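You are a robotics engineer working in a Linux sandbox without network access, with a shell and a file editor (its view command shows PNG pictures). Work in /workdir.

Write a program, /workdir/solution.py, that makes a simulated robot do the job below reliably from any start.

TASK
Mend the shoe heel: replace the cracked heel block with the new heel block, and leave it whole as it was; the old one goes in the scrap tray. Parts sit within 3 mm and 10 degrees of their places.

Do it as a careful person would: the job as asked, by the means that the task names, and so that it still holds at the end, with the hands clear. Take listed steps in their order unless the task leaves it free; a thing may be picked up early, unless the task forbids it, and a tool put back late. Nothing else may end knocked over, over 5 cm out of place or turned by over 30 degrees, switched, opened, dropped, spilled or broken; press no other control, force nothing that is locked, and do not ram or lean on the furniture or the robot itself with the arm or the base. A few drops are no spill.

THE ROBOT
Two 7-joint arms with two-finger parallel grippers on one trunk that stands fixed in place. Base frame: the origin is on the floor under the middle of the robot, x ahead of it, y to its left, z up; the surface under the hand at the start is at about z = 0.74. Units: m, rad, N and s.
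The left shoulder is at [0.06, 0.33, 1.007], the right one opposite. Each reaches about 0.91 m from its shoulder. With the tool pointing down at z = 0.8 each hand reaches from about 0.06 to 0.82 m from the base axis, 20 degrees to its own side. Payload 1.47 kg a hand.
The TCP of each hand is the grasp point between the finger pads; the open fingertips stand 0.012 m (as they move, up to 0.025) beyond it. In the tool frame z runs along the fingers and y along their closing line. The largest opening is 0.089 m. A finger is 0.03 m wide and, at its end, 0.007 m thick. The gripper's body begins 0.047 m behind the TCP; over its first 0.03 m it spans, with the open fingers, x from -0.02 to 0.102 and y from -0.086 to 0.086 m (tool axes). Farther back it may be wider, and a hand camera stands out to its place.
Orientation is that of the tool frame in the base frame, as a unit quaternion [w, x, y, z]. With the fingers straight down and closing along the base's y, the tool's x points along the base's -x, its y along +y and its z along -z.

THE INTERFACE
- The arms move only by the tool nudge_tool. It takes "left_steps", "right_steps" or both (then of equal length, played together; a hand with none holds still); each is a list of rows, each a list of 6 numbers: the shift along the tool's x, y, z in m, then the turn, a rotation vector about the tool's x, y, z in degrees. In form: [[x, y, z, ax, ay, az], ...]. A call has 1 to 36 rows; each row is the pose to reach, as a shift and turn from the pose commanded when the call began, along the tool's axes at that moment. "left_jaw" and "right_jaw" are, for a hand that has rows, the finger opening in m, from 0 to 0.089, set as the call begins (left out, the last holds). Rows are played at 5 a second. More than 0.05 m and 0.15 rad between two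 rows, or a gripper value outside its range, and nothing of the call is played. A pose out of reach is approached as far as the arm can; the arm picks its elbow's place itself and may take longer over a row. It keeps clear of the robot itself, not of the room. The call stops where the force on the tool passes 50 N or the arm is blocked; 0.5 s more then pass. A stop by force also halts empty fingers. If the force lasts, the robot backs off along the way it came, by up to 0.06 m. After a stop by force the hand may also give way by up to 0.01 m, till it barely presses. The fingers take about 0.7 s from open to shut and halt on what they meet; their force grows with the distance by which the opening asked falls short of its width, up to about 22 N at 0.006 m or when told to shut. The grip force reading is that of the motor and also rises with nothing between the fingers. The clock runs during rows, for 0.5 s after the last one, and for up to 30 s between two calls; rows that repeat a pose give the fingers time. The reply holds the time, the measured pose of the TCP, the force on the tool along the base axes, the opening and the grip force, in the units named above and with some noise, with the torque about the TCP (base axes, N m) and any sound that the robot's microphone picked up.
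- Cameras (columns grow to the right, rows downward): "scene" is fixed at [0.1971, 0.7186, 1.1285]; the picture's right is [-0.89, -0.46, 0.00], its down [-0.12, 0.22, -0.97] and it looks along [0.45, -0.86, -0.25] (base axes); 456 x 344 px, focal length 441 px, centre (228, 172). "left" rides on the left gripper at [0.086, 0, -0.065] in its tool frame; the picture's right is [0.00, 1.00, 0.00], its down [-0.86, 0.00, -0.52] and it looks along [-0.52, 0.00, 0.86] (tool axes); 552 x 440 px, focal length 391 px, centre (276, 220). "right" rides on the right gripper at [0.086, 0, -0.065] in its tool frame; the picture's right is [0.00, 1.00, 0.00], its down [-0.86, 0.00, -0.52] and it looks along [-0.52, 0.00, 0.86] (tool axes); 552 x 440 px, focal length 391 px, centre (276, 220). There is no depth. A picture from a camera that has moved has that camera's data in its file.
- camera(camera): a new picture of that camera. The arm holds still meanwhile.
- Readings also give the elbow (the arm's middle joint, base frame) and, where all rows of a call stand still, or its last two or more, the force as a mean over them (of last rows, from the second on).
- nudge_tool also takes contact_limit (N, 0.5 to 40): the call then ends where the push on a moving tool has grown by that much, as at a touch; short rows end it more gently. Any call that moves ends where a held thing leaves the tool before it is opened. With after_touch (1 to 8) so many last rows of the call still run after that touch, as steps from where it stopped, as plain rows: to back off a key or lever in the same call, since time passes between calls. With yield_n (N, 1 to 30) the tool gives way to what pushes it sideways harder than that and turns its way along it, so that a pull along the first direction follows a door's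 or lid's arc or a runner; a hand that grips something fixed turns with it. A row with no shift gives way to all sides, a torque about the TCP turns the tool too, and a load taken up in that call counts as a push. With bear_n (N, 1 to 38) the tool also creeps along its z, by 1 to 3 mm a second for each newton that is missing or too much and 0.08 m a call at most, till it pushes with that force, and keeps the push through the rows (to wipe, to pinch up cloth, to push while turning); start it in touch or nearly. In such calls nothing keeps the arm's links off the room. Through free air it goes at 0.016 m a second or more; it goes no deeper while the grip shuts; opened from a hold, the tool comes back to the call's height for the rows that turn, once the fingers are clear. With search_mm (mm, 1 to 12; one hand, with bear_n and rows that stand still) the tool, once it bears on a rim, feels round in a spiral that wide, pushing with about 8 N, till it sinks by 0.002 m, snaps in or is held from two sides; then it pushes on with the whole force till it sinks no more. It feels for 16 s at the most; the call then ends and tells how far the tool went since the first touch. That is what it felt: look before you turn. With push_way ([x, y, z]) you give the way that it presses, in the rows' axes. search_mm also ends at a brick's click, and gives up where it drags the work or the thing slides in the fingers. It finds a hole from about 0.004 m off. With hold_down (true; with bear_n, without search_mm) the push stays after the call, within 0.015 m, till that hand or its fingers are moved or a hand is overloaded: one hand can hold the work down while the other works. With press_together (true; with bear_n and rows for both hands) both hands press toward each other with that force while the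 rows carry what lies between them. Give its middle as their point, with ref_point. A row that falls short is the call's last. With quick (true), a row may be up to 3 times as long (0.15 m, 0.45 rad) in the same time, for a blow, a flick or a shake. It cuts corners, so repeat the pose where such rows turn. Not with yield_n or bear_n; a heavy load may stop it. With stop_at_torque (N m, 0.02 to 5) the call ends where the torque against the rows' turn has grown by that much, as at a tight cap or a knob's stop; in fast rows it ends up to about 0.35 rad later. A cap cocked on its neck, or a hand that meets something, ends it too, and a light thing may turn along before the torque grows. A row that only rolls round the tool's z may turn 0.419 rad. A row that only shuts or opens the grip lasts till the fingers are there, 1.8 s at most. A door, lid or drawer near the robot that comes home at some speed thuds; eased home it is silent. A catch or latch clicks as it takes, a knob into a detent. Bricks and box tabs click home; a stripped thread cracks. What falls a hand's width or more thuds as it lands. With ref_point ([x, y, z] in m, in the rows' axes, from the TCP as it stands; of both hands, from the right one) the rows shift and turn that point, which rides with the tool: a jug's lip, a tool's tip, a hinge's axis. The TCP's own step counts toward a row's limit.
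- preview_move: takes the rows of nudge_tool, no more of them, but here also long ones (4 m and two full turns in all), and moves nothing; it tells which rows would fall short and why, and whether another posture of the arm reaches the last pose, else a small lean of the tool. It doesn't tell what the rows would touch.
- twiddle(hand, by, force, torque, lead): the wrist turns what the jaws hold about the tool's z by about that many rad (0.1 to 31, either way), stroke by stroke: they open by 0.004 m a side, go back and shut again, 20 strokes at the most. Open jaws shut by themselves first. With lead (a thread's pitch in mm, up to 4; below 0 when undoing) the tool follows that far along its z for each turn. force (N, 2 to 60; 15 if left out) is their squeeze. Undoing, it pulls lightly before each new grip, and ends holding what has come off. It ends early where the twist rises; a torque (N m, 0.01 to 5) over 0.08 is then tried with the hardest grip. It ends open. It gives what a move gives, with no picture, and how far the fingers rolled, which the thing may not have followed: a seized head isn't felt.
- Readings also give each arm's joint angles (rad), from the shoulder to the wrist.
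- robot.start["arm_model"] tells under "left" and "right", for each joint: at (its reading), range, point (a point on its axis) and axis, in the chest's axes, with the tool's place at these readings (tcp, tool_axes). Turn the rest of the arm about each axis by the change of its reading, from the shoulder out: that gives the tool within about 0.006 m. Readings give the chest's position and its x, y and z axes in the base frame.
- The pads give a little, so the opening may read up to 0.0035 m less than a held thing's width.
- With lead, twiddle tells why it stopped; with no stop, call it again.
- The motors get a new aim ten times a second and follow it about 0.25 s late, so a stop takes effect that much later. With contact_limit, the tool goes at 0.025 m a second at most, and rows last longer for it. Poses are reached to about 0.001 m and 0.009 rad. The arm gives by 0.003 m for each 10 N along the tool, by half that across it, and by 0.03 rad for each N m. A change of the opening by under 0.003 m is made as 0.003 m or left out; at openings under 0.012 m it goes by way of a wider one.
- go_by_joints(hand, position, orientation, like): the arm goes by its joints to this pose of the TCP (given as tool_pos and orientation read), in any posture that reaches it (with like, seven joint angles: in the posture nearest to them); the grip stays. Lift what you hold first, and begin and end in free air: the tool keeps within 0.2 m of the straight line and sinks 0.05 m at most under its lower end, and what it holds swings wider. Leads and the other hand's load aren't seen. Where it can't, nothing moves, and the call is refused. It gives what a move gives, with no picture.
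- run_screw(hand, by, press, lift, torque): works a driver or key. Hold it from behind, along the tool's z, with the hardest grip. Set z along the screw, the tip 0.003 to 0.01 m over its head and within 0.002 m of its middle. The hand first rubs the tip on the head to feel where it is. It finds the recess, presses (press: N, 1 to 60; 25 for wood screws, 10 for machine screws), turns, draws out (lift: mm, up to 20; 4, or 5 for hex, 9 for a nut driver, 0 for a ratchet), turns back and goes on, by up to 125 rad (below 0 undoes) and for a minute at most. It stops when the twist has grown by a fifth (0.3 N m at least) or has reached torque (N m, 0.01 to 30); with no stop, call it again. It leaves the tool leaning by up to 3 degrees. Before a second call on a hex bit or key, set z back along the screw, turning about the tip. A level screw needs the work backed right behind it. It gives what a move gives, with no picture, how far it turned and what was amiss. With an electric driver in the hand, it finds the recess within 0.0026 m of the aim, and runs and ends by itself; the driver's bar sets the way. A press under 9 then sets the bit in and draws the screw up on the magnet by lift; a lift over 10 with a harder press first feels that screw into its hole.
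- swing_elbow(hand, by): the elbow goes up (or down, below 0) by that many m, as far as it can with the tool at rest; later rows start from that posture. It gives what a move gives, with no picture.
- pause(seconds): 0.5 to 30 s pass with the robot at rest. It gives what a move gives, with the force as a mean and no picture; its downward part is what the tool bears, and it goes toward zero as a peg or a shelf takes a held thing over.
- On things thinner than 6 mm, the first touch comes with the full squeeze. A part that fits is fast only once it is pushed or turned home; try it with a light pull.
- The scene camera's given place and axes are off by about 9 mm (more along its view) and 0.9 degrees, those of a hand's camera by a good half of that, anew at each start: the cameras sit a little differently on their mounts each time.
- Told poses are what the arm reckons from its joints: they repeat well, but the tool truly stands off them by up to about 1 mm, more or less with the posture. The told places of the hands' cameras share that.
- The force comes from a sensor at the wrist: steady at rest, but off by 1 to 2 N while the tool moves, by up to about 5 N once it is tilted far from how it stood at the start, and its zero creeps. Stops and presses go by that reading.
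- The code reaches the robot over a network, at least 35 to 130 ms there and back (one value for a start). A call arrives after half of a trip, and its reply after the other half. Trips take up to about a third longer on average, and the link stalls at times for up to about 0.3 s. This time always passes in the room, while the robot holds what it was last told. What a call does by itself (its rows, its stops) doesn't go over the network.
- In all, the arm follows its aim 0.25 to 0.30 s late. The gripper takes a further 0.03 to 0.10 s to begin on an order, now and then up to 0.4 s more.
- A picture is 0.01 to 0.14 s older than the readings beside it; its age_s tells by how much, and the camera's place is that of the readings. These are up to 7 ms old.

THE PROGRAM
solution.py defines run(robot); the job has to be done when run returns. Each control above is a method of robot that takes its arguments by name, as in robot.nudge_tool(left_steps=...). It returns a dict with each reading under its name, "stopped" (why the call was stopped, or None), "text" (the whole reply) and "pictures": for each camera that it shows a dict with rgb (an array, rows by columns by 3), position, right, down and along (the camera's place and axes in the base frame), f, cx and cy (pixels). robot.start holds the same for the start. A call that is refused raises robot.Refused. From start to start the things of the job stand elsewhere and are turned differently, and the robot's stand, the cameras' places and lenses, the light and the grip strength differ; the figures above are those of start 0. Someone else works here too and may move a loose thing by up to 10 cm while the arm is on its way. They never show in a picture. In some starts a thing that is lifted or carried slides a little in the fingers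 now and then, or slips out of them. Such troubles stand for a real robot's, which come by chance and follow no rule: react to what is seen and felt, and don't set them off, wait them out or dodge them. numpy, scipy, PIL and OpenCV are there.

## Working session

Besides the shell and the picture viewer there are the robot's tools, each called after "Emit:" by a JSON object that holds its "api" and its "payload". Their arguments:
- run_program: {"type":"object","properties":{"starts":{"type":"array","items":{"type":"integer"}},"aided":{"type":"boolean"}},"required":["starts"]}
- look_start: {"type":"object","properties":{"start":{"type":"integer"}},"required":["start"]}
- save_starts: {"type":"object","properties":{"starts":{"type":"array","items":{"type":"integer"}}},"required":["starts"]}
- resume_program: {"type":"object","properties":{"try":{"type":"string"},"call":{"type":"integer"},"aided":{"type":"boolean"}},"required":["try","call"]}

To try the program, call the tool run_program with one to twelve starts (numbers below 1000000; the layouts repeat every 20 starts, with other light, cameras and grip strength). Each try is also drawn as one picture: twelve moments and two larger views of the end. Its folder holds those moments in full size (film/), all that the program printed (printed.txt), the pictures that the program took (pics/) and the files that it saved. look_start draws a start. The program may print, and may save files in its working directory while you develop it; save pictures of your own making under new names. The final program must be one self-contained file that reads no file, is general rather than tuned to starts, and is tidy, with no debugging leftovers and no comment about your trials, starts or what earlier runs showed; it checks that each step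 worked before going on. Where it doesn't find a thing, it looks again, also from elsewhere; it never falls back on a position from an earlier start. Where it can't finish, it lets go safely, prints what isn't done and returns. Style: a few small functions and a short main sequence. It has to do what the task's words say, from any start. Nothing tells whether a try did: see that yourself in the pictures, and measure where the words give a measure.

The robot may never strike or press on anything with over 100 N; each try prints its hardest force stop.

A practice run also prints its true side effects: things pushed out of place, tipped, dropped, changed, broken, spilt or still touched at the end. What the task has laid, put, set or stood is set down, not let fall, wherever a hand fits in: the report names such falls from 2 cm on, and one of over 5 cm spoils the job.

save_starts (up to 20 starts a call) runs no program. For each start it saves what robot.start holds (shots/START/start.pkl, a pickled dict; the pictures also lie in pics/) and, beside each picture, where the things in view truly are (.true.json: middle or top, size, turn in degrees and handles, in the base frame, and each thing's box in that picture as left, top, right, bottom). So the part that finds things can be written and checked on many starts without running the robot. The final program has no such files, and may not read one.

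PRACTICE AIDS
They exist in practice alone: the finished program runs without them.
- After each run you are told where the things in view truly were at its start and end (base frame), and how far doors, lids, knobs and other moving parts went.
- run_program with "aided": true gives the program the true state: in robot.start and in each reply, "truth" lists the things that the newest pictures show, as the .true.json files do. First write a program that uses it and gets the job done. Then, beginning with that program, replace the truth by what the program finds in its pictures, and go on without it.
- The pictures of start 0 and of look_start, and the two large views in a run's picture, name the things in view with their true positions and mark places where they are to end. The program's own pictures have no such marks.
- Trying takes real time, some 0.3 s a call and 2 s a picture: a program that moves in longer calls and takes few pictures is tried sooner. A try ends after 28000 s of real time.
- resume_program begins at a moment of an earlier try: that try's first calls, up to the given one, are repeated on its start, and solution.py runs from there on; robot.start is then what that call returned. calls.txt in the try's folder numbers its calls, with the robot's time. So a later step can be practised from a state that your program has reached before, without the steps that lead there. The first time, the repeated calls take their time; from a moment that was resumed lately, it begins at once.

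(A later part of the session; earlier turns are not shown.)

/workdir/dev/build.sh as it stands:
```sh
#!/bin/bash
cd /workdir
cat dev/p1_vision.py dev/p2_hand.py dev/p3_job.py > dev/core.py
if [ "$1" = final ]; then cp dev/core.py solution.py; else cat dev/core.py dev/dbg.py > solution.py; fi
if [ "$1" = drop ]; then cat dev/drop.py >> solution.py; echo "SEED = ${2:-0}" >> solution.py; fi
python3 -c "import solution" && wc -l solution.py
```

```bash
cd /workdir && cat dev/p2_hand.py && cat dev/p3_job.py
```

```text
# ---------------------------------------------------------------- one arm

class Hand:
    """An arm with its gripper and camera. hold is the pose of the held part in the tool frame."""

    def __init__(self, robot, side):
        start, picture = robot.start, robot.start["pictures"][side]
        self.robot, self.side, self.sign = robot, side, 1 if side == "left" else -1
        self.shoulder = start["chest position"] + np.dot(start["arm_model"][side]["point"][0], start["chest axes"])
        self.home = downward((0.30, 0.42 * self.sign, 1.13), -1.2 * self.sign)
        self.part, self.hold, self.bias, self.snaps, self.knocks = None, None, None, 0, 0
        self.read(start)
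        axes = Rotation.from_matrix(np.c_[picture["right"], picture["down"], picture["along"]])
        self.mount = self.given_mount = inv(self.tool) @ pose(picture["position"], axes.as_rotvec())
        self.aim, self.finger_pictures = self.tool, [picture]

    def read(self, reply):
        quaternion = np.roll(reply[self.side + "_orientation"], -1)
        self.tool = pose(reply[self.side + "_tool_pos"], Rotation.from_quat(quaternion).as_rotvec())
        self.opening, self.stopped = reply[self.side + "_gripper_width"], reply["stopped"]
        self.wrist = self.sign * reply[self.side + "_joint angles"][6]
        self.snaps += "snap" in reply["text"]

    def bearing(self, T):
        return np.arctan2(T[..., 1, 3] - self.shoulder[1], T[..., 0, 3] - self.shoulder[0])

    def comfort(self, tools):
        """0 for poses well within the reach of the arm and the turn of the wrist, falling steeply near their ends."""
        reach = norm(tools[..., :2, 3] - 0.2 * tools[..., :2, 2] - self.shoulder[:2], axis=-1)
        twist = np.degrees(abs(wrap(heading(tools) - self.bearing(tools))))
        return -(np.maximum(reach - 0.65, 0) / 0.045) ** 2 - (np.maximum(twist - 110, 0) / 45) ** 2

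    def held_corners(self):
        return placed(self.hold, grid(*[(-0.5, 0.5)] * 3) * self.part.size)

    def outline(self):
        return np.r_[hand_points(self.opening), self.held_corners()] if self.part else hand_points(OPEN)

    def play(self, path, jaw=None, **options):
        """Send poses to the arm as rows, and notice if the held part is gone."""
        if jaw is not None:
            options[self.side + "_jaw"] = float(jaw)
        for batch in np.split(np.array(path), range(36, len(path), 36)):
            options[self.side + "_steps"] = [(offset(self.aim, T) * np.repeat([1, 180 / np.pi], 3)).tolist() for T in batch]
            self.read(self.robot.nudge_tool(**options))
            self.aim = batch[-1]
            if self.stopped or apart(self.aim, self.tool) > 0.01:
                break
        # The robot takes the pose reached as the commanded one: wholly when it is far off, else in part.
        shift, turn = np.split(offset(self.aim, self.tool), 2)
        self.aim = self.aim @ pose(shift * (1 if self.stopped or norm(shift) > 0.003 else 0.6),
                                   turn * (1 if norm(turn) > 0.025 else 0.25))
        if self.part and ("left the tool" in str(self.stopped) or self.opening < self.width(self.part, self.hold) - 0.006):
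            part, self.part = self.part, None
            raise Mishap(f"the {part.name} slipped out of the fingers")

    def move(self, *goals, step=0.04, rest=2, **options):
        """Go through the goals in straight lines and come to rest."""
        path = [self.aim]
        for goal in goals:
            change = offset(path[-1], goal)
            count = int(max(norm(change[:3]) / step, norm(change[3:]) / 0.14)) + 1
            path += list(path[-1] @ pose(*np.hsplit(np.linspace(0, change, count + 1)[1:], 2)))
        self.play(path[1:] + path[-1:] * rest, **options)

    def way(self, goal):
        """Upright poses along the straight line to a goal, turning the way round that the wrist allows."""
        wrist = self.wrist + wrap(self.bearing(self.aim) - self.bearing(goal))
        turn = wrap(wrist + heading(goal) - heading(self.aim)) - wrist
        count = int(max(norm(goal[:2, 3] - self.aim[:2, 3]) / 0.032, abs(turn) / 0.135)) + 2
        return downward(np.linspace(self.aim[:3, 3], goal[:3, 3], count), heading(self.aim) + np.linspace(0, turn, count))

    def travel(self, *goals, jaw=None):
        self.move(*goals, jaw=jaw)
        if not self.stopped and apart(self.tool, goals[-1]) > 0.003:
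            self.move(raised(goals[-1], max(0, self.tool[2, 3] - goals[-1][2, 3])), goals[-1])
        self.knocks += bool(self.stopped)
        if self.stopped and self.knocks > 1:
            raise Stuck(f"something is in the way of the {self.side} arm")
        if self.stopped or apart(self.tool, goals[-1]) > 0.02:
            raise Mishap(f"the {self.side} arm didn't get where it was sent")

    def fold(self, goal):
        """Go by the joints to a pose near the body; on a straight way there the elbow would swing far out."""
        bearing, quaternion = self.bearing(goal), np.roll(Rotation.from_matrix(goal[:3, :3]).as_quat(), 1)
        like = np.array([-self.sign * bearing, -0.6, 0, 2.1, 0, 1.7, self.sign * wrap(heading(goal) - bearing)])
        with suppress(self.robot.Refused):
            self.read(self.robot.go_by_joints(hand=self.side, position=goal[:3, 3].tolist(),
                                              orientation=quaternion.tolist(), like=like.tolist()))
            self.aim = self.tool
        return apart(self.tool, goal) < 0.01

    def feel(self, goal, beyond=0.0, step=0.005, limit=4):
        """Go gently to the goal, or a little below it, or till a touch. Returns the height left over."""
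        self.move(raised(goal, -beyond), step=step, rest=1, contact_limit=limit)
        return self.tool[2, 3] - goal[2, 3]

    def back_off(self, distance, step=0.02):
        self.move(self.aim @ pose(-UP * distance), step=step)

    @staticmethod
    def width(part, hold):
        return part.size[abs(hold[1, :3]).argmax()]

    def grasp(self, part, T):
        """Shut the fingers on a part that is seen at T; they centre it and square it up between them."""
        self.move(jaw=0, rest=5)
        hold = inv(self.tool) @ T
        if not -0.003 < self.opening - self.width(part, hold) < 0.0025:
            raise Mishap(f"the fingers didn't close on the {part.name} as they should")
        across = hold[:3, :3] @ np.round(hold[1, :3])
        self.part, self.bias = part, None
        self.hold = pose(hold[:3, 3] * (1, 0, 1), np.cross(across, (0, 1, 0))) @ pose(-hold[:3, 3]) @ hold

    def let_go(self):
        self.part = None
        self.move(jaw=min(self.opening + 0.007, WIDE), rest=4)
        self.back_off(0.05)

    def look(self):
        """Take a picture, measure in it how the held part sits, and mask the part and the fingers."""
        picture = self.robot.camera(camera=self.side)["pictures"][self.side]
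        if self.opening > WIDE - 0.001 and len(self.finger_pictures) < 4:
            self.finger_pictures.append(picture)
            self.mount = camera_mount(self.finger_pictures, self.given_mount)
        shot = Shot(picture, self.mount)
        for s in (1, -1):
            across = s * (self.opening / 2 + np.array([-0.0005, 0.016]))
            shot.hide(grid((-0.016, 0.018), across, (-0.04, finger_reach(self.opening) - 0.001)))
        if self.part:
            self.measure_hold(shot)
            shot.hide(self.held_corners())
        shot.camera = self.tool @ self.mount
        return shot

    def measure_hold(self, shot):
        """Follow the part as it slides and swings between the pads. The first picture gives the fit's bias."""
        edges = part_shape(self.part).edges
        if self.bias is None:
            T, share = fit([shot], edges, self.hold, (0.002, 0.001, 0.001, 0.01, 0.01, 0.01), (5, 4, 3, 2.5, 2.5))
            self.bias = inv(T) @ self.hold if share > 0.45 and apart(T, self.hold) < 0.003 else np.eye(4)
            return
        seen, found = self.hold @ inv(self.bias), []
        for swing in (0, 0.7):
            slides = grid(span(0.01, 0.002), [0], span(0.008, 0.002), [0], span(swing, 0.1), [0])
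            poses = pose(seen[:3, 3] + slides[:, :3], slides[:, 3:]) @ pose(-seen[:3, 3]) @ seen
            found.append(best_fit([shot], edges, poses, (0.005, 0.001, 0.003, 0.01, 0.02 + swing / 7, 0.01), 0.0012, 3))
        T, share = better(*found, 0.1)
        if share > 0.45:
            self.hold = T @ self.bias


# ---------------------------------------------------------------- what stands where

class Bench:
    """The last seen pose and the size of each thing, by name, and the parts that are on the heel's post."""

    def __init__(self, board, shots):
        self.board, self.at, self.stack = board, {}, [LIFT, OLD, BAND, TIP]
        self.ground = placed(board, grid(span(0.27, 0.006) - 0.06, span(0.6, 0.006), [0]))
        spots = placed(board, grid(span(0.18, 0.015) - 0.12, span(0.46, 0.02), [0]))
        spots[:, 2] = self.surface(spots)
        self.spots = spots[self.bare(shots, spots)]

    def past_edge(self, points):
        """How far points lie outside the board's nearest edge, and the outward direction there."""
        local = placed(inv(self.board), points)[..., :2]
        past = abs(local) - BOARD_SIZE / 2
        return past.max(-1), (np.sign(local) * np.eye(2)[past.argmax(-1)]) @ self.board[:3, :2].T

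    def surface(self, points):
        return np.where(self.past_edge(points)[0] < 0, BOARD, TABLE)

    def over_tray(self, points, margin=0.0):
        return (abs(placed(inv(self.at[TRAY.name]), points))[..., :2] < TRAY_SIZE[:2] / 2 + margin).all(-1)

    def bare(self, shots, spots, radius=0.042):
        """Which spots one of the pictures shows as all board or all wood."""
        disc = grid(span(radius, radius / 5), span(radius, radius / 5), [0])
        discs = spots[:, None] + disc[norm(disc, axis=1) < 1.01 * radius]
        pale, wood = [np.max([tint([shot], colour, discs) for shot in shots], 0) for colour in ("pale", "wood")]
        return (abs(self.past_edge(spots)[0]) > radius) & (np.where(spots[:, 2] > TABLE, pale, wood) > 0.96)

    def planes(self, shape, points):
        """Planes on which a thing can rest over these points: the board, the table, across the edge, in the tray."""
        floor = points * (1, 1, 0)
        if shape.size is None:
            return pose(floor + UP * BOARD)
        radius, (past, outward) = shape.size[0] / 2, self.past_edge(floor)
        tilt = np.arctan((BOARD - TABLE) / (radius + np.maximum(past, 0)))[:, None]
        across = pose(floor + UP * (TABLE + radius * np.sin(tilt)), np.cross(UP, outward) * tilt)
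        planes = [pose(floor + UP * BOARD)[past < 0.006], pose(floor + UP * TABLE)[past > radius - 0.008],
                  across[(past > -0.004) & (past < radius + 0.012)]]
        if TRAY.name in self.at and shape is not TRAY:
            planes.append(pose(floor + UP * self.tray_floor()[2, 3])[self.over_tray(floor)])
        return np.concatenate(planes)

    def tray_floor(self):
        return self.at[TRAY.name] @ pose(UP * (TRAY_FLOOR - TRAY_SIZE[2] / 2))

    def boxes(self, but):
        """Boxes round everything except one thing, each as a pose and a size. The first is for the leaflet."""
        boxes = [(self.board @ pose((0.26, 0.15, 0.87)), (0.22, 0.54, 0.27))]
        boxes += [(self.at[part.name], part.size) for part in (OLD, NEW, BAND, TIP) if part.name in self.at.keys() - {but}]
        if "heel" in self.at:
            shoe = [((0.01, 0, 0.80), (0.084, 0.1, 0.09)), ((0.125, 0, 0.824), (0.146, 0.096, 0.144))]
            shoe += [((0, 0, 0.87), (0.05, 0.05, 0.052))] * (but != "heel")
            boxes += [(self.at["heel"] @ pose(middle), size) for middle, size in shoe]
        if TRAY.name in self.at and but != TRAY.name:
            for out in np.r_[np.eye(3)[:2], -np.eye(3)[:2]]:
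                boxes.append((self.at[TRAY.name] @ pose(out * (TRAY_SIZE - 0.003) / 2), np.where(out, 0.003, TRAY_SIZE)))
        return boxes

    def room(self, points, but=None):
        """The least gap between each group of points and the things on the bench."""
        return np.min([(abs(placed(inv(T), points)) - np.divide(size, 2)).max(-1).min(-1) for T, size in self.boxes(but)], 0)

    def ease(self, hand, tools, but=None, opening=OPEN):
        """How well a hand can work at these poses: 0 at best, below -1 when it is doubtful."""
        return hand.comfort(tools) + np.minimum(self.room(placed(tools, hand_points(opening)), but) / 0.02 - 1, 0)

    def headroom(self, hand, tools):
        """How much each pose has to be raised for the hand and what it holds to keep well clear of everything."""
        rises = np.arange(0, 0.14, 0.01)
        poses = pose(np.outer(rises, UP)) @ tools[..., None, :, :]
        close = (self.room(placed(poses, hand.outline())) < 0.015) & (poses[..., 2, 3] < CLEAR_HEIGHT)
        return np.where(close, rises + 0.01, 0).max(-1)

    def low_way(self, hand, way):
        """Lower and bend a way, so that a held part stays close over the table and goes round the tray and the shoe."""
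        line = way[-1, :3, 3] - way[0, :3, 3]
        bows = np.outer(span(0.3, 0.075), np.sin(np.linspace(0, np.pi, len(way))))
        ways = pose(bows[..., None] * np.cross(UP, line)) @ way
        ways[..., 2, 3] = max(CARRY_HEIGHT, way[:, 2, 3].min())
        ways[..., 2, 3] += maximum_filter1d(self.headroom(hand, ways), 3)
        places = ways[..., :3, 3]
        risks = self.over_tray(places, 0.03) + self.near_front(places) + 0.5 * abs(bows) - 0.5 * hand.comfort(ways)
        return ways[(places[..., 2] + 0.1 * risks).mean(1).argmin()]

    def near_front(self, points):
        """1 where the table's front edge may be, 0 over the board."""
        return ramp(placed(inv(self.board), points)[..., 0], -0.07, -0.15)

    def seats(self, part):
        """The poses in which a part may end up: the cracked block in the tray, the others on the post."""
        if part is not OLD:
            return self.at["heel"] @ pose([UP * part.seat])
        x, y, yaw = grid(span(0.012, 0.003), span(0.009, 0.003), circle(4)).T
        return self.tray_floor() @ level(np.c_[x, y, 0 * x + part.size[2] / 2], yaw)

    def match(self, shot, shape, near):
        """The pose of a thing that a close picture shows about where it is expected, and the quality of the match."""
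        points = near[:3, 3] + grid(span(0.012, 0.003), span(0.012, 0.003), [0])
        planes = self.planes(shape, points) @ level((0, 0, 0), heading(near))
        # The bare lift hardly shows against the sole, so it keeps the heading that the whole heel gave.
        spread = UNTURNED if shape.colour == LIFT.colour else RESTING
        T, share = fit([shot], shape.edges, near, spread, np.geomspace(5, 2.5, 7))
        best = T, share * max(0.65, coloured([shot], shape, T))
        best = better(best, search([shot], shape, planes, spread, 0.002, turns=1), 0.01)
        T, quality = better(best, search([shot], shape, planes, RESTING, 0.002), 0.1)
< truncated lines 263-306 >
...jaw)

    # ------------------------------------------------------------ looking

    def overviews(self, near=None):
        """Pictures of the bench from above: first over the place in question, if any, then from all sides."""
        views = [(hand, downward(xyz, np.radians(yaw))) for side, xyz, yaw in OVERVIEWS for hand in self.hands
                 if hand.side == side and (hand.part or not self.hand.part)]
        if near is not None:
            views.sort(key=lambda view: norm(view[1][:2, 3] - near[:2, 3]))
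            out = near[:2, 3] - self.hand.shoulder[:2]
            above = self.hand.shoulder[:2] + unit(out) * min(norm(out), 0.6)
            views.insert(0, (self.hand, downward((*above, 1.03), heading(self.hand.aim))))
        for hand, view in views:
            self.go(hand, view, WIDE)
            yield hand.look()

    def survey(self):
        """Find the board, the heel, the tray and the new block."""
        shots = []
        for shot in self.overviews():
            shots.append(shot)
            board, quality = find_board(shots) if len(shots) > 2 else (None, 0)
            if quality > 0.45:
                break
        else:
            raise Stuck("the work board isn't to be seen")
        self.bench = bench = Bench(board, shots)
        for shape in (heel_shape(bench.stack), TRAY, part_shape(NEW)):
            bench.at[shape.name] = next(self.sightings(shape, shots))

    def sightings(self, shape, shots):
        """Places where a thing may be, from these pictures and then from new ones; each is offered only once."""
        bench = self.bench
        planes = bench.planes(shape, bench.ground)
        places = planes[:, :3, 3]
        reach = np.min([norm(places[:, :2] - hand.shoulder[:2], axis=1) for hand in self.hands], 0)
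        planes = planes[(reach < REACH) & (bench.room(places[:, None] + UP * 0.005, shape.name) > -0.003)]
        for group in chain([shots], ([shot] for shot in self.overviews(bench.at.get(shape.name)))):
            T, quality = search(group, shape, planes, RESTING, 0.004)
            if quality > LIKELY:
                yield T
                planes = planes[norm(planes[:, :2, 3] - T[:2, 3], axis=1) > 0.02]
        raise Stuck(f"the {shape.name} isn't to be seen")

    def close_in(self, shape, station):
        """Find a thing from close by. station(T) gives the hand and the pose from which to look at it."""
        shots = []
        for T in chain([self.bench.at[shape.name]], self.sightings(shape, shots)):
            for _ in range(3):
                self.bench.at[shape.name] = T
                hand, view = station(T)
                self.go(hand, view, OPEN)
                shots[:] = [hand.look()]
                T = self.bench.measure(shots[0], shape, T)
                if T is None:
                    break
                if station(T)[0] is hand and apart(station(T)[1], view) < 0.012:
                    break
            if T is not None:
                return T

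    def on_heel(self, part):
        """Look whether the part is the topmost on the post, and note it."""
        bench, hand, heel = self.bench, self.hand, self.bench.at["heel"]
        self.go(hand, downward(heel[:3, 3] + UP * (part.seat + 0.08), heading(hand.aim)), OPEN)
        shot, below = hand.look(), [other for other in bench.stack if other is not part]
        without, with_it = [bench.match(shot, heel_shape(stack), heel)[1] for stack in (below, below + [part])]
        if with_it > max(without, LIKELY):
            bench.stack = below + [part]
            bench.at.pop(part.name, None)
        else:
            bench.stack, bench.at[part.name] = below, heel @ pose(UP * part.seat)
        return part in bench.stack

    # ------------------------------------------------------------ taking

    def options(self, part, tools, but=None):
        """How well each hand serves with each of the four grips: at these tool poses, and at the part's seat."""
        seats = self.bench.seats(part)[:, None] @ grips(part)
        here = np.stack([self.bench.ease(hand, tools, but) for hand in self.hands], -2) - (0, 0.05, 0.5, 0.5)
        return here, np.array([self.bench.ease(hand, seats, "heel").max(0) for hand in self.hands])

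    def best_grip(self, part, T, but):
        """The hand that is to take a part at T, and its pose, with the fingertips off the bench."""
        tools = T @ grips(part, T)
        here, there = self.options(part, tools, but)
        at_hand = np.array([apart(hand.tool @ pose(UP * 0.03), tools) < 0.036 for hand in self.hands])
        scores = here + 0.5 * np.maximum(there, -1.2) + 0.12 * at_hand + [[0.05], [0]]
        index, grip = np.unravel_index(scores.argmax(), scores.shape)
        tips = placed(tools[grip], np.r_[hand_points(OPEN), hand_points(part.size[1])])
        return self.hands[index], raised(tools[grip], max(0, (self.bench.surface(tips) + 0.001 - tips[:, 2]).max()))

    def pick(self, part):
        """Take a part off the heel or up from the bench. False if it is the cracked block and lies in the tray."""
        bench, on_heel = self.bench, part in self.bench.stack
        shape = heel_shape(bench.stack) if on_heel else part_shape(part, part in self.dropped)
        inner = pose(UP * part.seat * on_heel)

        def station(T):
            hand, tool = self.best_grip(part, T @ inner, shape.name)
            return hand, tool @ pose(-UP * 0.06)

        T = self.close_in(shape, station)
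        if part is OLD and not on_heel and bench.over_tray(T[None, :3, 3], -0.012).all():
            return False
        hand, view = station(T)
        tool = view @ pose(UP * 0.06)
        self.go(hand, view, OPEN)
        if hand.feel(tool) > 0.003:
            raise Mishap(f"the hand met something on its way to the {part.name}")
        seen = bench.measure(hand.look(), shape, T)
        if seen is None or apart(seen, T) > 0.006:
            raise Mishap(f"the {part.name} has moved")
        if apart(hand.tool, seen @ inv(T) @ tool) > 0.0012:
            hand.feel(seen @ inv(T) @ tool)
        hand.grasp(part, seen @ inner)
        hand.look()
        bench.at.pop(part.name, None)
        bench.stack = [other for other in bench.stack if other is not part]
        hand.back_off(0.055 if on_heel else 0.03, step=0.008)
        if hand.stopped:
            raise Mishap(f"the {part.name} doesn't come free")
        return True

    def turn_over(self):
        """Pass the held part to the other hand, which takes it by the face that the first one has free."""
        giver, part = self.hand, self.hand.part
        taker = self.hands[giver is self.hands[0]]
        ready = {giver: downward((0.45, 0.2 * giver.sign, 1.15), 0),
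                 taker: downward((0.45, 0.2 * taker.sign, 1.15), taker.sign * np.pi / 2)}
        self.go(giver, ready[giver])
        giver.travel(flipped(pose((0.45, 0, 1.15), (-giver.sign * np.pi / 2 * round(abs(giver.hold[2, 2])), 0, 0))))
        giver.look()
        T = giver.tool @ giver.hold
        T = T if T[1, 2] * taker.sign > 0 else flipped(T)
        tool = min(T @ grips(part), key=lambda tool: tool[2, 0])
        try:
            taker.travel(*taker.way(ready[taker]), tool @ pose(-UP * 0.05), jaw=OPEN)
            taker.feel(tool)
            taker.grasp(part, T)
            self.hand = taker
            giver.let_go()
        finally:
            if not taker.part:
                taker.let_go()
            for hand in (taker, giver):
                hand.travel(hand.aim @ pose(-UP * 0.05), ready[hand])
        taker.look()

    # ------------------------------------------------------------ putting

    def set_down(self, seat, leeway):
        """Lower the held part till it rests at this pose, or within leeway of it, and leave it there."""
        hand, part = self.hand, self.hand.part
        self.go(hand, raised(seat @ inv(hand.hold), 0.05))
        hand.look()
        tool = seat @ inv(hand.hold)
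        left = hand.feel(raised(tool, 0.006)) + 0.006
        if not hand.stopped:
            left = hand.feel(tool, beyond=0.008, step=0.002, limit=3)
        if not -0.006 < left < leeway:
            raise Mishap(f"the {part.name} found no rest where it was to go")
        self.bench.at[part.name] = hand.tool @ hand.hold
        hand.let_go()

    def park(self):
        """Lay the held part on a bare spot from which a hand can take it on to its seat."""
        hand, part, bench = self.hand, self.hand.part, self.bench
        spots, now = bench.spots[norm(bench.spots[:, :2] - hand.shoulder[:2], axis=1) < 0.7], hand.tool @ hand.hold
        if not len(spots):
            raise Stuck(f"there is no bare spot for the {part.name}")
        poses = level(spots[:, None] + UP * part.size[2] / 2, heading(bench.seats(part)[0]) + circle(8)).reshape(-1, 4, 4)
        here, there = self.options(part, poses[:, None] @ grips(part))
        scores = bench.ease(hand, poses @ inv(hand.hold)) + (here + there).max((1, 2))
        scores += 4 * np.minimum(bench.room(poses[:, None, :3, 3]), 0.1) - 0.6 * bench.near_front(poses[:, :3, 3])
        scores -= 0.5 * apart(poses, now) + 0.03 * abs(wrap(heading(poses) - heading(now)))
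        seat = poses[scores.argmax()]
        try:
            self.set_down(seat, 0.016)
        except Mishap:
            bench.spots = bench.spots[norm(bench.spots - seat[:3, 3], axis=1) > 0.05 * bool(hand.part)]
            raise

    def scrap(self):
        """Set the held block down in the tray, and see that it lies there."""
        hand, part, bench = self.hand, self.hand.part, self.bench

        def best_seat():
            seats, now = bench.seats(part), hand.tool @ hand.hold
            scores = bench.ease(hand, seats @ inv(hand.hold), opening=part.size[1] + 0.008)
            scores -= 3 * norm(seats[:, :2, 3] - bench.at[TRAY.name][:2, 3], axis=1)
            return seats[np.argmax(scores - 0.04 * abs(wrap(heading(seats) - heading(now))))]

        def station(tray):
            return hand, downward(tray[:3, 3] + UP * 0.17, heading(best_seat() @ inv(hand.hold))) @ pose((-0.02, 0, 0))

        self.close_in(TRAY, station)
        self.set_down(best_seat(), 0.006)
        T = bench.measure(hand.look(), part_shape(part), bench.at[part.name])
        self.close_in(TRAY, station)
        if T is None or not bench.over_tray(T[None, :3, 3], -0.012).all():
            raise Mishap(f"the {part.name} isn't seen in the tray")

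    def mount(self):
        """Slide the held part onto the post, push it home if it is the tip, and see that it sits."""
        hand, part, snaps = self.hand, self.hand.part, self.hand.snaps
        above = POST_TOP - part.seat + part.size[2] / 2

        def seated(heel):
            return heel @ pose(UP * part.seat) @ inv(hand.hold)

        tool = seated(self.close_in(heel_shape(self.bench.stack),
                                    lambda heel: (hand, raised(seated(heel), above + 0.035) @ pose((-0.03, 0, 0)))))
        hand.move(raised(tool, above + 0.012), step=0.02)
        hand.move(raised(tool, above + 0.005), step=0.004)
        if hand.feel(tool, beyond=0.002, step=0.002, limit=7) > 0.003:
            hand.move(rest=3, bear_n=8, search_mm=3)
        if hand.tool[2, 3] - tool[2, 3] > 0.003:
            if part is TIP and part in self.dropped:
                hand.back_off(0.05)
                self.turn_over()
            raise Mishap(f"the {part.name} didn't slide onto the post")
        if part is TIP:
            hand.move(rest=12, bear_n=20)
        hand.let_go()
        if not self.on_heel(part):
            raise Mishap(f"the {part.name} isn't seen on the heel")
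        if part is TIP and hand.snaps == snaps:
            self.press_home()

    def press_home(self):
        """Push the tip down with the shut fingertips."""
        hand, snaps = self.hand, self.hand.snaps
        top = TIP.seat + TIP.size[2] / 2 + finger_reach(0.01)
        tool = downward(placed(self.bench.at["heel"], [(POST_X, 0, top)])[0], heading(hand.aim))
        hand.move(raised(tool, 0.015), jaw=0.01, rest=4)
        hand.feel(tool, beyond=0.002, step=0.003)
        hand.move(rest=15, bear_n=32)
        hand.back_off(0.05)
        if hand.snaps == snaps:
            raise Stuck("the tip is on the heel but wasn't heard to snap home")

    # ------------------------------------------------------------ whole steps

    def carry(self, part, put=None):
        """Take a part and park it, or put it at its seat. A grip that can't get there, or failed, is changed on the bench."""
        for _ in range(12):
            try:
                fresh = not self.hand.part
                if fresh and not self.pick(part):
                    return
                if self.hand.hold[2, 2] > -0.5:
                    self.turn_over()
                tools = self.bench.seats(part) @ inv(self.hand.hold)
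                if put and fresh and self.bench.ease(self.hand, tools, "heel", part.size[1] + 0.008).max() > -1.2:
                    return put()
                self.park()
                if not put:
                    return
            except Mishap as mishap:
                print(f"Trying again: {mishap}.")
                self.recover(part)
        raise Stuck(f"the {part.name} couldn't be brought to its place")

    def recover(self, part):
        """Get the hand clear after a mishap, and work out where to look for the part."""
        hand, bench = self.hand, self.bench
        if hand.part:
            return hand.back_off(0.05)
        below = hand.tool[:3, 3] * (1, 1, 0)
        if part.name not in bench.at and part not in bench.stack:
            bench.at[part.name] = level(below + UP * (bench.surface(below[None])[0] + part.size[2] / 2), heading(hand.tool))
            self.dropped.add(part)
        hand.let_go()
        if norm(below - bench.at["heel"][:3, 3]) < 0.05:
            self.on_heel(part)

    def withdraw(self, *errors):
        """Set down whatever is still held, and bring both hands clear."""
        for _ in range(3):
            with suppress(*errors):
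                if self.hand.part:
                    self.park()
        for hand in sorted(self.hands, key=lambda hand: hand is not self.hand):
            with suppress(*errors):
                self.go(hand, hand.home)


def run(robot):
    worker, errors = Worker(robot), (Stuck, Mishap, robot.Refused)
    steps = [("taking off the tip", TIP, None), ("taking off the band", BAND, None),
             ("scrapping the cracked block", OLD, worker.scrap), ("fitting the new block", NEW, worker.mount),
             ("putting back the band", BAND, worker.mount), ("pressing on the tip", TIP, worker.mount)]
    try:
        worker.survey()
        while steps:
            worker.carry(*steps[0][1:])
            steps.pop(0)
        print("The heel is mended.")
    except errors as reason:
        print(f"Stopped: {reason}. Not done: {', '.join(step[0] for step in steps)}.")
    worker.withdraw(*errors)
```

```bash
cd /workdir && cat dev/dbg.py dev/drop.py dev/v.py && ls runs | tail -30
```

```text
# ================= debugging wrapper (development only)
import pickle as _pk, traceback as _tb, time as _tm, builtins as _bi
_LOG, _TXT, _TRUTH = [], [], {}
_clock = [0.0, 0]
def _say(*a):
    _TXT.append('%6.1f c%-3d ' % tuple(_clock) + ' '.join(str(x) for x in a))
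def print(*a):
    _say('PRINT', *a); _bi.print('%.0f' % _clock[0], *a)
def _fmt(T):
    return 'None' if T is None else '(%.4f %.4f %.4f) y%.1f t%.1f' % (*T[:3, 3], np.degrees(heading(T)), np.degrees(np.arccos(min(1, abs(T[2, 2])))))
def _err(T, name, dz=0):
    t = _TRUTH.get(name)
    if T is None or t is None: return ''
    d = (T[:3, 3] + (0, 0, dz) - t['centre']) * 1000
    return 'ERR %.1f %.1f %.1f yaw %.1f (true tilt %s)' % (*d, np.degrees(wrap(heading(T) - np.radians(t['yaw']))), t.get('tilt'))
class _Proxy:
    def __init__(s, robot): s.r = robot; s.start = robot.start; s.Refused = robot.Refused; s.n = 0
    def __getattr__(s, name):
        def call(**kw):
            rep = getattr(s.r, name)(**kw); _clock[1] += 1
            if 'time_s' in rep: _clock[0] = rep['time_s']
            if name == 'camera':
                _TRUTH.clear(); _TRUTH.update({t['name']: t for t in rep.get('truth', []) if 'centre' in t})
            elif name == 'nudge_tool':
                h = 'left' if 'left_steps' in kw else 'right'
                extra = [l for l in rep['text'].split('\n') if l.strip() and not l.startswith(('left_', 'right_', 'chest', 'time_s', 'left joints', 'right joints'))]
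                _say('   ', h[0], len(kw[h + '_steps']), {k: v for k, v in kw.items() if 'steps' not in k} or '', rep[h + '_tool_pos'], 'F', rep[h + '_force'], 'w', rep[h + '_gripper_width'], 'j7 %.0f' % np.degrees(rep[h + '_joint angles'][6]), 'E', rep[h + '_elbow'], (rep['stopped'] or '')[:90], [e[:150] for e in extra if not e.startswith('stopped')] or '')
            elif name == 'go_by_joints':
                h = kw['hand']; _say('   J', h[0], rep[h + '_tool_pos'], 'E', rep[h + '_elbow'], rep[h + '_joint angles'], np.round(kw['like'], 2), rep['stopped'] or '', [l[:150] for l in rep['text'].split('\n') if l.strip() and not l.startswith(('left_', 'right_', 'chest', 'time_s', 'left joints', 'right joints'))] or '')
            for h in ('left', 'right'):
                if h + '_elbow' in rep: _cur[h] = max(_cur.get(h, 0), abs(rep[h + '_elbow'][1])) if _clock[0] > 20 else 0
            return rep
        return call
_look, _search, _mh, _play = Hand.look, search, Hand.measure_hold, Hand.play
_cur = {}
def _wrap_look(self):
    cam = self.robot.camera
    def spy(**kw):
        rep = cam(**kw); _cur['pic'] = rep['pictures'][self.side]; _cur['truth'] = rep.get('truth'); return rep
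    self.robot.camera = spy
    entry = dict(side=self.side, tool=self.tool, opening=self.opening, part=self.part and self.part.name, hold=self.hold, t=_clock[0])
    _say('LOOK #%d' % len(_LOG), self.side, _fmt(self.tool)); _LOG.append(entry)
    try: shot = _look(self)
    finally:
        del self.robot.camera
        entry.update(pic=_cur['pic'], truth=_cur['truth'], mount=self.mount, hold_after=self.hold)
    shot.index = len(_LOG) - 1
    return shot
Hand.look = _wrap_look
def search(shots, shape, places, spread, slack, turns=24):
    t0 = _tm.process_time(); T, q = _search(shots, shape, places, spread, slack, turns)
    if _cur.get('quiet'): return T, q
    _say('  search', shape.name, shape.colour, [s.index for s in shots], len(places), turns, 'free' if spread is FREE else '', 'q %.2f' % q, _fmt(T), _err(T, 'heel lift', 0.847) if shape.name == 'heel' else _err(T, shape.name), '%.1fs' % (_tm.process_time() - t0))
    _LOG[shots[-1].index].setdefault('found', []).append((shape.edges, T, q, shape.name))
    return T, q
_match = Bench.match
def _wrap_match(self, shot, shape, near):
    t0 = _tm.process_time(); _cur['quiet'] = True; T, q = _match(self, shot, shape, near); _cur['quiet'] = False
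    _say('  match', shape.name, shape.colour, shot.index, 'q %.2f' % q, 'moved %.1f' % (1000 * apart(T, near)), _fmt(T), _err(T, 'heel lift', 0.847) if shape.name == 'heel' else _err(T, shape.name), '%.1fs' % (_tm.process_time() - t0))
    _LOG[shot.index].setdefault('found', []).append((shape.edges, T, q, shape.name))
    return T, q
Bench.match = _wrap_match
_bf = best_fit
def best_fit(*a):
    out = _bf(*a)
    if out[1] > _cur.get('share', 0) + 0.1: _cur['share'] = out[1]; _cur['T'] = out[0]
    return out
def _wrap_mh(self, shot):
    before = self.hold; _cur['share'] = 0; _cur['T'] = self.hold; _mh(self, shot); o = offset(before, self.hold)
    _say('  hold', self.part.name, 'q %.2f' % _cur['share'], 'at', (self.hold[:3, 3] * 1000).round(1), 'change', (o[:3] * 1000).round(1), np.degrees(o[3:]).round(1), 'bias', self.bias is not None and (offset(np.eye(4), self.bias) * np.repeat([1000, 57.3], 3))[[0, 2, 4]].round(1), _err(self.tool @ self.hold, self.part.name))
    _LOG[-1].setdefault('found', []).append((part_shape(self.part).edges, self.tool @ _cur['T'], _cur['share'], 'hold'))
Hand.measure_hold = _wrap_mh
def _trace(cls, name):
    f = getattr(cls, name)
    def g(self, *a, **k):
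        _say('>>', name, *[x.name for x in a if hasattr(x, 'name')], *[_fmt(x) for x in a if isinstance(x, np.ndarray) and x.shape == (4, 4)])
        out = f(self, *a, **k)
        if name == 'feel': _say('<< left %.1f mm' % (out * 1000))
        return out
    setattr(cls, name, g)
for _n in ('pick', 'park', 'scrap', 'mount', 'set_down', 'recover', 'on_heel', 'press_home', 'turn_over'): _trace(Worker, _n)
_trace(Hand, 'feel')
_run = run
def run(robot):
    try: _run(_Proxy(robot))
    except Exception: _say(_tb.format_exc()); _bi.print(_tb.format_exc()[-700:])
    finally:
        _bi.print('t=%.0f calls=%d pics=%d elbows %.2f %.2f' % (_clock[0], _clock[1], len(_LOG), _cur.get('left', 0), _cur.get('right', 0)))
        open('log.txt', 'w').write('\n'.join(_TXT) + '\n'); _pk.dump(_LOG, open('log.pkl', 'wb'))


# ---- stress test: let the held part go at a random point of a carry
import zlib as _z
_DROPS = {}
_travel = Hand.travel
def _drop_travel(self, *goals, jaw=None):
    if not _DROPS:
        rng = np.random.default_rng(_z.crc32(self.robot.start['pictures']['scene']['rgb'].tobytes()) + SEED)
        _DROPS.update(rng=rng, n=0, at=set(rng.choice(8, 2, replace=False).tolist()))
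    if self.part and len(goals) > 3:
        _DROPS['n'] += 1
        if _DROPS['n'] - 1 in _DROPS['at']:
            k = int(_DROPS['rng'].integers(1, len(goals)))
            part = self.part
            self.move(*goals[:k], rest=0)
            self.part = None
            _bi.print('DROP', part.name, self.tool[:3, 3].round(3)); _say('DROP', part.name)
            self.move(*goals[k:k + 2], jaw=0.07, rest=2)
            self.move(jaw=0.0, rest=4)
            raise Mishap(f"the {part.name} slipped out of the fingers")
    return _travel(self, *goals, jaw=jaw)
Hand.travel = _drop_travel
# montage of logged looks with fitted outlines: v.py RUN cols "[idx]"
import sys,pickle; sys.path.insert(0,'dev')
from p1_vision import *
run=sys.argv[1]; cols=int(sys.argv[2]); log=pickle.load(open(f'runs/{run}/log.pkl','rb')); idx=eval(sys.argv[3]); raw=len(sys.argv)>4
ims=[]
for i in idx:
    e=log[i]; im=e['pic']['rgb'][...,::-1].copy(); sh=Shot(e['pic'],e['tool']@e['mount'])
    for k,(edges,T,q,name) in enumerate(e.get('found',[])):
        if T is None: continue
        px,_,_,seen=sh.edges(edges,T)
        if not raw:
            for p in px[seen]: cv2.circle(im,tuple(int(v) for v in p.round()),1,(255,255,0) if q>0.5 else (255,0,255),-1)
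        cv2.putText(im,'%s %.2f'%(name,q),(4,36+18*k),0,0.5,(255,0,0),1)
    im=cv2.resize(im,(552,440)); cv2.putText(im,f'{i} {e["side"]} t={e["t"]:.0f}',(4,16),0,0.6,(255,0,0),2); ims.append(im)
while len(ims)%cols: ims.append(np.zeros_like(ims[0]))
cv2.imwrite('pics/m.png',np.vstack([np.hstack(ims[i:i+cols]) for i in range(0,len(ims),cols)]))
013_start18
013_start19
013_start5
014_start19
014_start20
014_start22
014_start23
014_start24
014_start26
014_start27
014_start28
014_start29
014_start31
014_start32
014_start33
015_start19
016_start19
017_start0
017_start19
017_start26
018_start40
018_start41
018_start42
018_start43
018_start44
018_start45
018_start46
018_start47
018_start48
018_start49
```

```bash
cd /workdir && sed -n 105,165p dev/p3_job.py; dev/build.sh final; cp solution.py dev/final_v1.py
```

```text
        # The bare lift hardly shows against the sole, so it keeps the heading that the whole heel gave.
        spread = UNTURNED if shape.colour == LIFT.colour else RESTING
        T, share = fit([shot], shape.edges, near, spread, np.geomspace(5, 2.5, 7))
        best = T, share * max(0.65, coloured([shot], shape, T))
        best = better(best, search([shot], shape, planes, spread, 0.002, turns=1), 0.01)
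        T, quality = better(best, search([shot], shape, planes, RESTING, 0.002), 0.1)
        if T[2, 2] < 0.995:
            T, _ = fit([shot], shape.edges, T, LEANING, (4, 3, 2.5, 2.5))
        if shape.size is None or quality > 0.6:
            return T, quality
        leans = pose(turn=[(0, 0, 0)] + [(0.35 * np.cos(a), 0.35 * np.sin(a), 0) for a in circle(6)])
        planes = [pose(points[::2] + UP * dz)[:, None] @ leans @ inv(shape.stances[0]) for dz in span(0.012, 0.006)]
        return better((T, quality), search([shot], shape, np.reshape(planes, (-1, 4, 4)), FREE, 0.002), 0.15)

    def measure(self, shot, shape, near):
        """Note and return the pose of a thing if the picture shows it; less proof will do where it was expected."""
        T, quality = self.match(shot, shape, near)
        if quality > SURE or quality > LIKELY and apart(T, near) < 0.003:
            self.at[shape.name] = T
            return T


# ---------------------------------------------------------------- both arms at work

class Worker:
    """Both arms at the bench. One works while the other waits at its side."""

    def __init__(self, robot):
        self.hands = [Hand(robot, "left"), Hand(robot, "right")]
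        self.hand, self.bench, self.dropped = self.hands[0], None, set()

    def go(self, hand, tool, jaw=None):
        """Bring a hand to a pose, or as low over it as a brisk move may safely come."""
        for other in self.hands:
            if other is not hand and tool is not hand.home and apart(other.tool, other.home) > 0.03:
                self.go(other, other.home)
        self.hand = hand
        if not hand.part and tool[2, 3] > FOLD_HEIGHT and norm(tool[:2, 3] - hand.shoulder[:2]) < 0.45:
            hand.travel(raised(hand.aim, max(0, FOLD_HEIGHT - hand.aim[2, 3])), jaw=jaw)
            if hand.fold(tool):
                return
        tool = raised(tool, self.bench.headroom(hand, tool)) if self.bench else tool
        way = hand.way(tool)
        if len(way) < 3 and norm(tool[:2, 3] - hand.aim[:2, 3]) < 0.015:
            way = []
        elif hand.part:
            way = self.bench.low_way(hand, way)
        else:
            way[:, 2, 3] = np.maximum(way[:, 2, 3], CLEAR_HEIGHT)
        hand.travel(*way, tool, jaw=None if hand.part else jaw)

    # ------------------------------------------------------------ looking

    def overviews(self, near=None):
        """Pictures of the bench from above: first over the place in question, if any, then from all sides."""
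        views = [(hand, downward(xyz, np.radians(yaw))) for side, xyz, yaw in OVERVIEWS for hand in self.hands
                 if hand.side == side and (hand.part or not self.hand.part)]
        if near is not None:
            views.sort(key=lambda view: norm(view[1][:2, 3] - near[:2, 3]))
            out = near[:2, 3] - self.hand.shoulder[:2]
            above = self.hand.shoulder[:2] + unit(out) * min(norm(out), 0.6)
996 solution.py
```

Emit:
{"api": "run_program", "payload": {"starts": [100,101,102,103,104,105,106,107,108,109]}}

```text
start 100: the program ran to its end; ended at 225 s after 130 calls; force stops 0; side effects: none; picture: runs/019_start100/film.png
truly, at the start (base frame, m): upturned shoe middle [0.538, -0.205, 0.823], turned -88.0 degrees; heel lift middle [0.536, -0.121, 0.847], turned -88.0 degrees; new heel block middle [0.594, -0.429, 0.752], turned -160.0 degrees; heel band middle [0.536, -0.121, 0.88], turned -88.0 degrees; rubber heel tip middle [0.536, -0.121, 0.891], turned -88.0 degrees; cracked heel block middle [0.536, -0.121, 0.863], turned -88.0 degrees; scrap tray top [0.49, 0.1, 0.756], turned -85.0 degrees; scrap tray middle [0.49, 0.1, 0.764], turned -85.0 degrees; heel work board middle [0.529, -0.097, 0.746], turned -85.0 degrees
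truly, at the end (base frame, m): upturned shoe middle [0.538, -0.206, 0.823], turned -88.0 degrees; heel lift middle [0.536, -0.121, 0.847], turned -88.0 degrees; new heel block middle [0.536, -0.121, 0.863], turned -88.0 degrees; heel band middle [0.536, -0.122, 0.88], turned -88.0 degrees; rubber heel tip middle [0.536, -0.121, 0.891], turned -88.0 degrees; cracked heel block middle [0.491, 0.1, 0.768], turned 6.0 degrees; scrap tray top [0.49, 0.1, 0.756], turned -85.0 degrees
Trying again: the new heel block has moved.
The heel is mended.

start 101: the program ran to its end; ended at 219 s after 119 calls; force stops 0; side effects: none; picture: runs/019_start101/film.png
truly, at the start (base frame, m): upturned shoe middle [0.51, -0.021, 0.823], turned -105.0 degrees; heel lift middle [0.532, 0.06, 0.847], turned -105.0 degrees; new heel block middle [0.362, -0.234, 0.761], turned 91.0 degrees; heel band middle [0.532, 0.06, 0.88], turned -105.0 degrees; rubber heel tip middle [0.532, 0.06, 0.891], turned -105.0 degrees; cracked heel block middle [0.532, 0.06, 0.863], turned -105.0 degrees; scrap tray top [0.466, 0.264, 0.756], turned -89.0 degrees; scrap tray middle [0.466, 0.264, 0.764], turned -89.0 degrees; heel work board middle [0.489, 0.064, 0.746], turned -89.0 degrees; heel leaflet middle [0.778, 0.254, 0.873], turned -87.0 degrees
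truly, at the end (base frame, m): upturned shoe middle [0.511, -0.021, 0.823], turned -105.0 degrees; heel lift middle [0.532, 0.06, 0.847], turned -105.0 degrees; new heel block middle [0.532, 0.061, 0.863], turned -105.0 degrees; heel band middle [0.532, 0.061, 0.88], turned -107.0 degrees; rubber heel tip middle [0.532, 0.06, 0.891], turned -106.0 degrees; cracked heel block middle [0.465, 0.264, 0.768], turned 1.0 degrees; scrap tray top [0.466, 0.264, 0.756], turned -89.0 degrees; scrap tray middle [0.466, 0.264, 0.764], turned -89.0 degrees
The heel is mended.

start 102: the program ran to its end; ended at 223 s after 130 calls; force stops 0; side effects: none; picture: runs/019_start102/film.png
truly, at the start (base frame, m): upturned shoe middle [0.623, -0.011, 0.823], turned -75.0 degrees; heel lift middle [0.602, 0.071, 0.847], turned -75.0 degrees; new heel block middle [0.53, -0.311, 0.764], turned -77.0 degrees; heel band middle [0.602, 0.071, 0.88], turned -75.0 degrees; rubber heel tip middle [0.602, 0.071, 0.891], turned -75.0 degrees; cracked heel block middle [0.602, 0.071, 0.863], turned -75.0 degrees; scrap tray top [0.576, 0.177, 0.756], turned -88.0 degrees; scrap tray middle [0.576, 0.177, 0.764], turned -88.0 degrees; heel work board middle [0.603, -0.022, 0.746], turned -88.0 degrees
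truly, at the end (base frame, m): upturned shoe middle [0.624, -0.011, 0.823], turned -75.0 degrees; heel lift middle [0.602, 0.071, 0.847], turned -75.0 degrees; new heel block middle [0.602, 0.071, 0.863], turned -75.0 degrees; heel band middle [0.603, 0.07, 0.88], turned -75.0 degrees; rubber heel tip middle [0.602, 0.071, 0.891], turned -75.0 degrees; cracked heel block middle [0.567, 0.176, 0.768], turned 2.0 degrees; scrap tray top [0.576, 0.177, 0.756], turned -88.0 degrees
Trying again: the heel band has moved.
The heel is mended.

start 103: the program ran to its end; ended at 246 s after 144 calls; force stops 0; side effects: none; picture: runs/019_start103/film.png
truly, at the start (base frame, m): upturned shoe middle [0.63, 0.02, 0.823], turned -89.0 degrees; heel lift middle [0.63, 0.104, 0.847], turned -89.0 degrees; new heel block middle [0.63, -0.324, 0.752], turned -52.0 degrees; heel band middle [0.63, 0.104, 0.88], turned -89.0 degrees; rubber heel tip middle [0.63, 0.104, 0.891], turned -89.0 degrees; cracked heel block middle [0.63, 0.104, 0.863], turned -89.0 degrees; scrap tray top [0.61, 0.214, 0.756], turned -91.0 degrees; scrap tray middle [0.61, 0.214, 0.764], turned -91.0 degrees
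truly, at the end (base frame, m): upturned shoe middle [0.63, 0.02, 0.823], turned -89.0 degrees; heel lift middle [0.63, 0.104, 0.847], turned -90.0 degrees; new heel block middle [0.63, 0.104, 0.863], turned -90.0 degrees; heel band middle [0.63, 0.104, 0.88], turned -90.0 degrees; rubber heel tip middle [0.63, 0.104, 0.891], turned -89.0 degrees; cracked heel block middle [0.611, 0.214, 0.768], turned -1.0 degrees; scrap tray top [0.61, 0.214, 0.756], turned -91.0 degrees
Trying again: the heel band has moved.
The heel is mended.

start 104: the program ran to its end; ended at 235 s after 135 calls; force stops 0; side effects: none; picture: runs/019_start104/film.png
truly, at the start (base frame, m): upturned shoe middle [0.685, 0.125, 0.823], turned -56.0 degrees; heel lift middle [0.638, 0.195, 0.847], turned -56.0 degrees; new heel block middle [0.681, -0.232, 0.752], turned 95.0 degrees; heel band middle [0.638, 0.195, 0.88], turned -56.0 degrees; rubber heel tip middle [0.638, 0.195, 0.891], turned -56.0 degrees; cracked heel block middle [0.638, 0.195, 0.863], turned -56.0 degrees; scrap tray top [0.673, 0.357, 0.756], turned -92.0 degrees
truly, at the end (base frame, m): upturned shoe middle [0.685, 0.125, 0.823], turned -56.0 degrees; heel lift middle [0.638, 0.195, 0.847], turned -56.0 degrees; new heel block middle [0.638, 0.194, 0.863], turned -56.0 degrees; heel band middle [0.638, 0.194, 0.88], turned -56.0 degrees; rubber heel tip middle [0.638, 0.195, 0.891], turned -56.0 degrees; cracked heel block middle [0.675, 0.357, 0.768], turned -2.0 degrees; scrap tray top [0.673, 0.357, 0.756], turned -92.0 degrees
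The heel is mended.

start 105: the program ran to its end; ended at 312 s after 164 calls; force stops 0; side effects: none; picture: runs/019_start105/film.png
truly, at the start (base frame, m): upturned shoe middle [0.498, 0.045, 0.823], turned -115.0 degrees; heel lift middle [0.533, 0.122, 0.847], turned -115.0 degrees; new heel block middle [0.411, -0.258, 0.761], turned -83.0 degrees; heel band middle [0.533, 0.121, 0.88], turned -115.0 degrees; rubber heel tip middle [0.533, 0.121, 0.891], turned -115.0 degrees; cracked heel block middle [0.533, 0.122, 0.863], turned -115.0 degrees; scrap tray top [0.457, 0.264, 0.756], turned -89.0 degrees; heel work board middle [0.482, 0.065, 0.746], turned -89.0 degrees; scrap tray middle [0.457, 0.264, 0.764], turned -89.0 degrees
truly, at the end (base frame, m): upturned shoe middle [0.498, 0.045, 0.823], turned -115.0 degrees; heel lift middle [0.533, 0.121, 0.847], turned -115.0 degrees; new heel block middle [0.534, 0.122, 0.863], turned -114.0 degrees; heel band middle [0.475, -0.097, 0.756], turned -111.0 degrees; rubber heel tip middle [0.521, 0.427, 0.745], turned -70.0 degrees; cracked heel block middle [0.459, 0.264, 0.768], turned 2.0 degrees; scrap tray top [0.457, 0.264, 0.756], turned -89.0 degrees; scrap tray middle [0.457, 0.264, 0.764], turned -89.0 degrees
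Trying again: the heel band has moved.
Trying again: the hand met something on its way to the heel band.
Trying again: the hand met something on its way to the heel band.
Trying again: the hand met something on its way to the heel band.
Trying again: the hand met something on its way to the heel band.
Trying again: the hand met something on its way to the heel band.
Trying again: the hand met something on its way to the heel band.
Trying again: the hand met something on its way to the heel band.
Trying again: the hand met something on its way to the heel band.
Trying again: the hand met something on its way to the heel band.
Trying again: the hand met something on its way to the heel band.
Trying again: the hand met something on its way to the heel band.
Stopped: the heel band couldn't be brought to its place. Not done: putting back the band, pressing on the tip.

start 106: the program ran to its end; ended at 265 s after 158 calls; force stops 0; side effects: none; picture: runs/019_start106/film.png
truly, at the start (base frame, m): upturned shoe middle [0.64, 0.03, 0.823], turned -85.0 degrees; heel lift middle [0.632, 0.114, 0.847], turned -85.0 degrees; new heel block middle [0.611, -0.28, 0.759], turned 48.0 degrees; heel band middle [0.632, 0.114, 0.88], turned -85.0 degrees; rubber heel tip middle [0.632, 0.114, 0.891], turned -85.0 degrees; cracked heel block middle [0.632, 0.114, 0.863], turned -85.0 degrees; scrap tray top [0.653, 0.251, 0.756], turned -88.0 degrees; scrap tray middle [0.653, 0.251, 0.764], turned -88.0 degrees
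truly, at the end (base frame, m): upturned shoe middle [0.64, 0.03, 0.823], turned -85.0 degrees; heel lift middle [0.633, 0.114, 0.847], turned -85.0 degrees; new heel block middle [0.633, 0.114, 0.863], turned -85.0 degrees; heel band middle [0.633, 0.114, 0.88], turned -85.0 degrees; rubber heel tip middle [0.633, 0.114, 0.891], turned -85.0 degrees; cracked heel block middle [0.653, 0.251, 0.768], turned 2.0 degrees; scrap tray top [0.653, 0.251, 0.756], turned -88.0 degrees
Trying again: the heel band slipped out of the fingers.
Trying again: the heel band slipped out of the fingers.
The heel is mended.

start 107: the program ran to its end; ended at 221 s after 125 calls; force stops 0; side effects: none; picture: runs/019_start107/film.png
truly, at the start (base frame, m): upturned shoe middle [0.449, -0.052, 0.823], turned -115.0 degrees; heel lift middle [0.485, 0.024, 0.847], turned -115.0 degrees; new heel block middle [0.488, -0.302, 0.764], turned 131.0 degrees; heel band middle [0.485, 0.024, 0.88], turned -115.0 degrees; rubber heel tip middle [0.485, 0.024, 0.891], turned -115.0 degrees; cracked heel block middle [0.485, 0.024, 0.863], turned -115.0 degrees; scrap tray top [0.438, 0.191, 0.756], turned -86.0 degrees; scrap tray middle [0.438, 0.191, 0.764], turned -86.0 degrees; heel work board middle [0.472, -0.007, 0.746], turned -86.0 degrees
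truly, at the end (base frame, m): upturned shoe middle [0.449, -0.052, 0.823], turned -115.0 degrees; heel lift middle [0.485, 0.024, 0.847], turned -115.0 degrees; new heel block middle [0.486, 0.024, 0.863], turned -116.0 degrees; heel band middle [0.486, 0.024, 0.88], turned -116.0 degrees; rubber heel tip middle [0.486, 0.024, 0.891], turned -116.0 degrees; cracked heel block middle [0.436, 0.19, 0.768], turned 4.0 degrees; scrap tray top [0.438, 0.191, 0.756], turned -86.0 degrees
The heel is mended.

start 108: the program ran to its end; ended at 214 s after 122 calls; force stops 0; side effects: none; picture: runs/019_start108/film.png
truly, at the start (base frame, m): upturned shoe middle [0.568, -0.006, 0.823], turned -73.0 degrees; heel lift middle [0.543, 0.075, 0.847], turned -73.0 degrees; new heel block middle [0.558, -0.171, 0.764], turned -109.0 degrees; heel band middle [0.543, 0.075, 0.88], turned -73.0 degrees; rubber heel tip middle [0.543, 0.075, 0.891], turned -73.0 degrees; cracked heel block middle [0.543, 0.075, 0.863], turned -73.0 degrees; scrap tray top [0.523, 0.294, 0.756], turned -89.0 degrees; scrap tray middle [0.523, 0.294, 0.764], turned -89.0 degrees
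truly, at the end (base frame, m): upturned shoe middle [0.568, -0.006, 0.823], turned -73.0 degrees; heel lift middle [0.544, 0.075, 0.847], turned -73.0 degrees; new heel block middle [0.544, 0.075, 0.863], turned -73.0 degrees; heel band middle [0.544, 0.075, 0.88], turned -73.0 degrees; rubber heel tip middle [0.544, 0.075, 0.891], turned -73.0 degrees; cracked heel block middle [0.522, 0.294, 0.768], turned 2.0 degrees; scrap tray top [0.523, 0.294, 0.756], turned -89.0 degrees
The heel is mended.

start 109: the program ran to its end; ended at 206 s after 120 calls; force stops 0; side effects: none; picture: runs/019_start109/film.png
truly, at the start (base frame, m): upturned shoe middle [0.551, -0.086, 0.823], turned -77.0 degrees; heel lift middle [0.532, -0.004, 0.847], turned -77.0 degrees; new heel block middle [0.447, -0.366, 0.761], turned -130.0 degrees; heel band middle [0.532, -0.004, 0.88], turned -77.0 degrees; rubber heel tip middle [0.532, -0.004, 0.891], turned -77.0 degrees; cracked heel block middle [0.532, -0.004, 0.863], turned -77.0 degrees; scrap tray top [0.535, 0.158, 0.756], turned -90.0 degrees; scrap tray middle [0.535, 0.158, 0.764], turned -90.0 degrees; heel work board middle [0.553, -0.042, 0.746], turned -90.0 degrees
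truly, at the end (base frame, m): upturned shoe middle [0.551, -0.086, 0.823], turned -77.0 degrees; heel lift middle [0.532, -0.003, 0.847], turned -77.0 degrees; new heel block middle [0.533, -0.003, 0.863], turned -77.0 degrees; heel band middle [0.533, -0.004, 0.88], turned -77.0 degrees; rubber heel tip middle [0.532, -0.004, 0.891], turned -77.0 degrees; cracked heel block middle [0.535, 0.158, 0.768], turned 0.0 degrees; scrap tray top [0.535, 0.158, 0.756], turned -90.0 degrees
The heel is mended.
```

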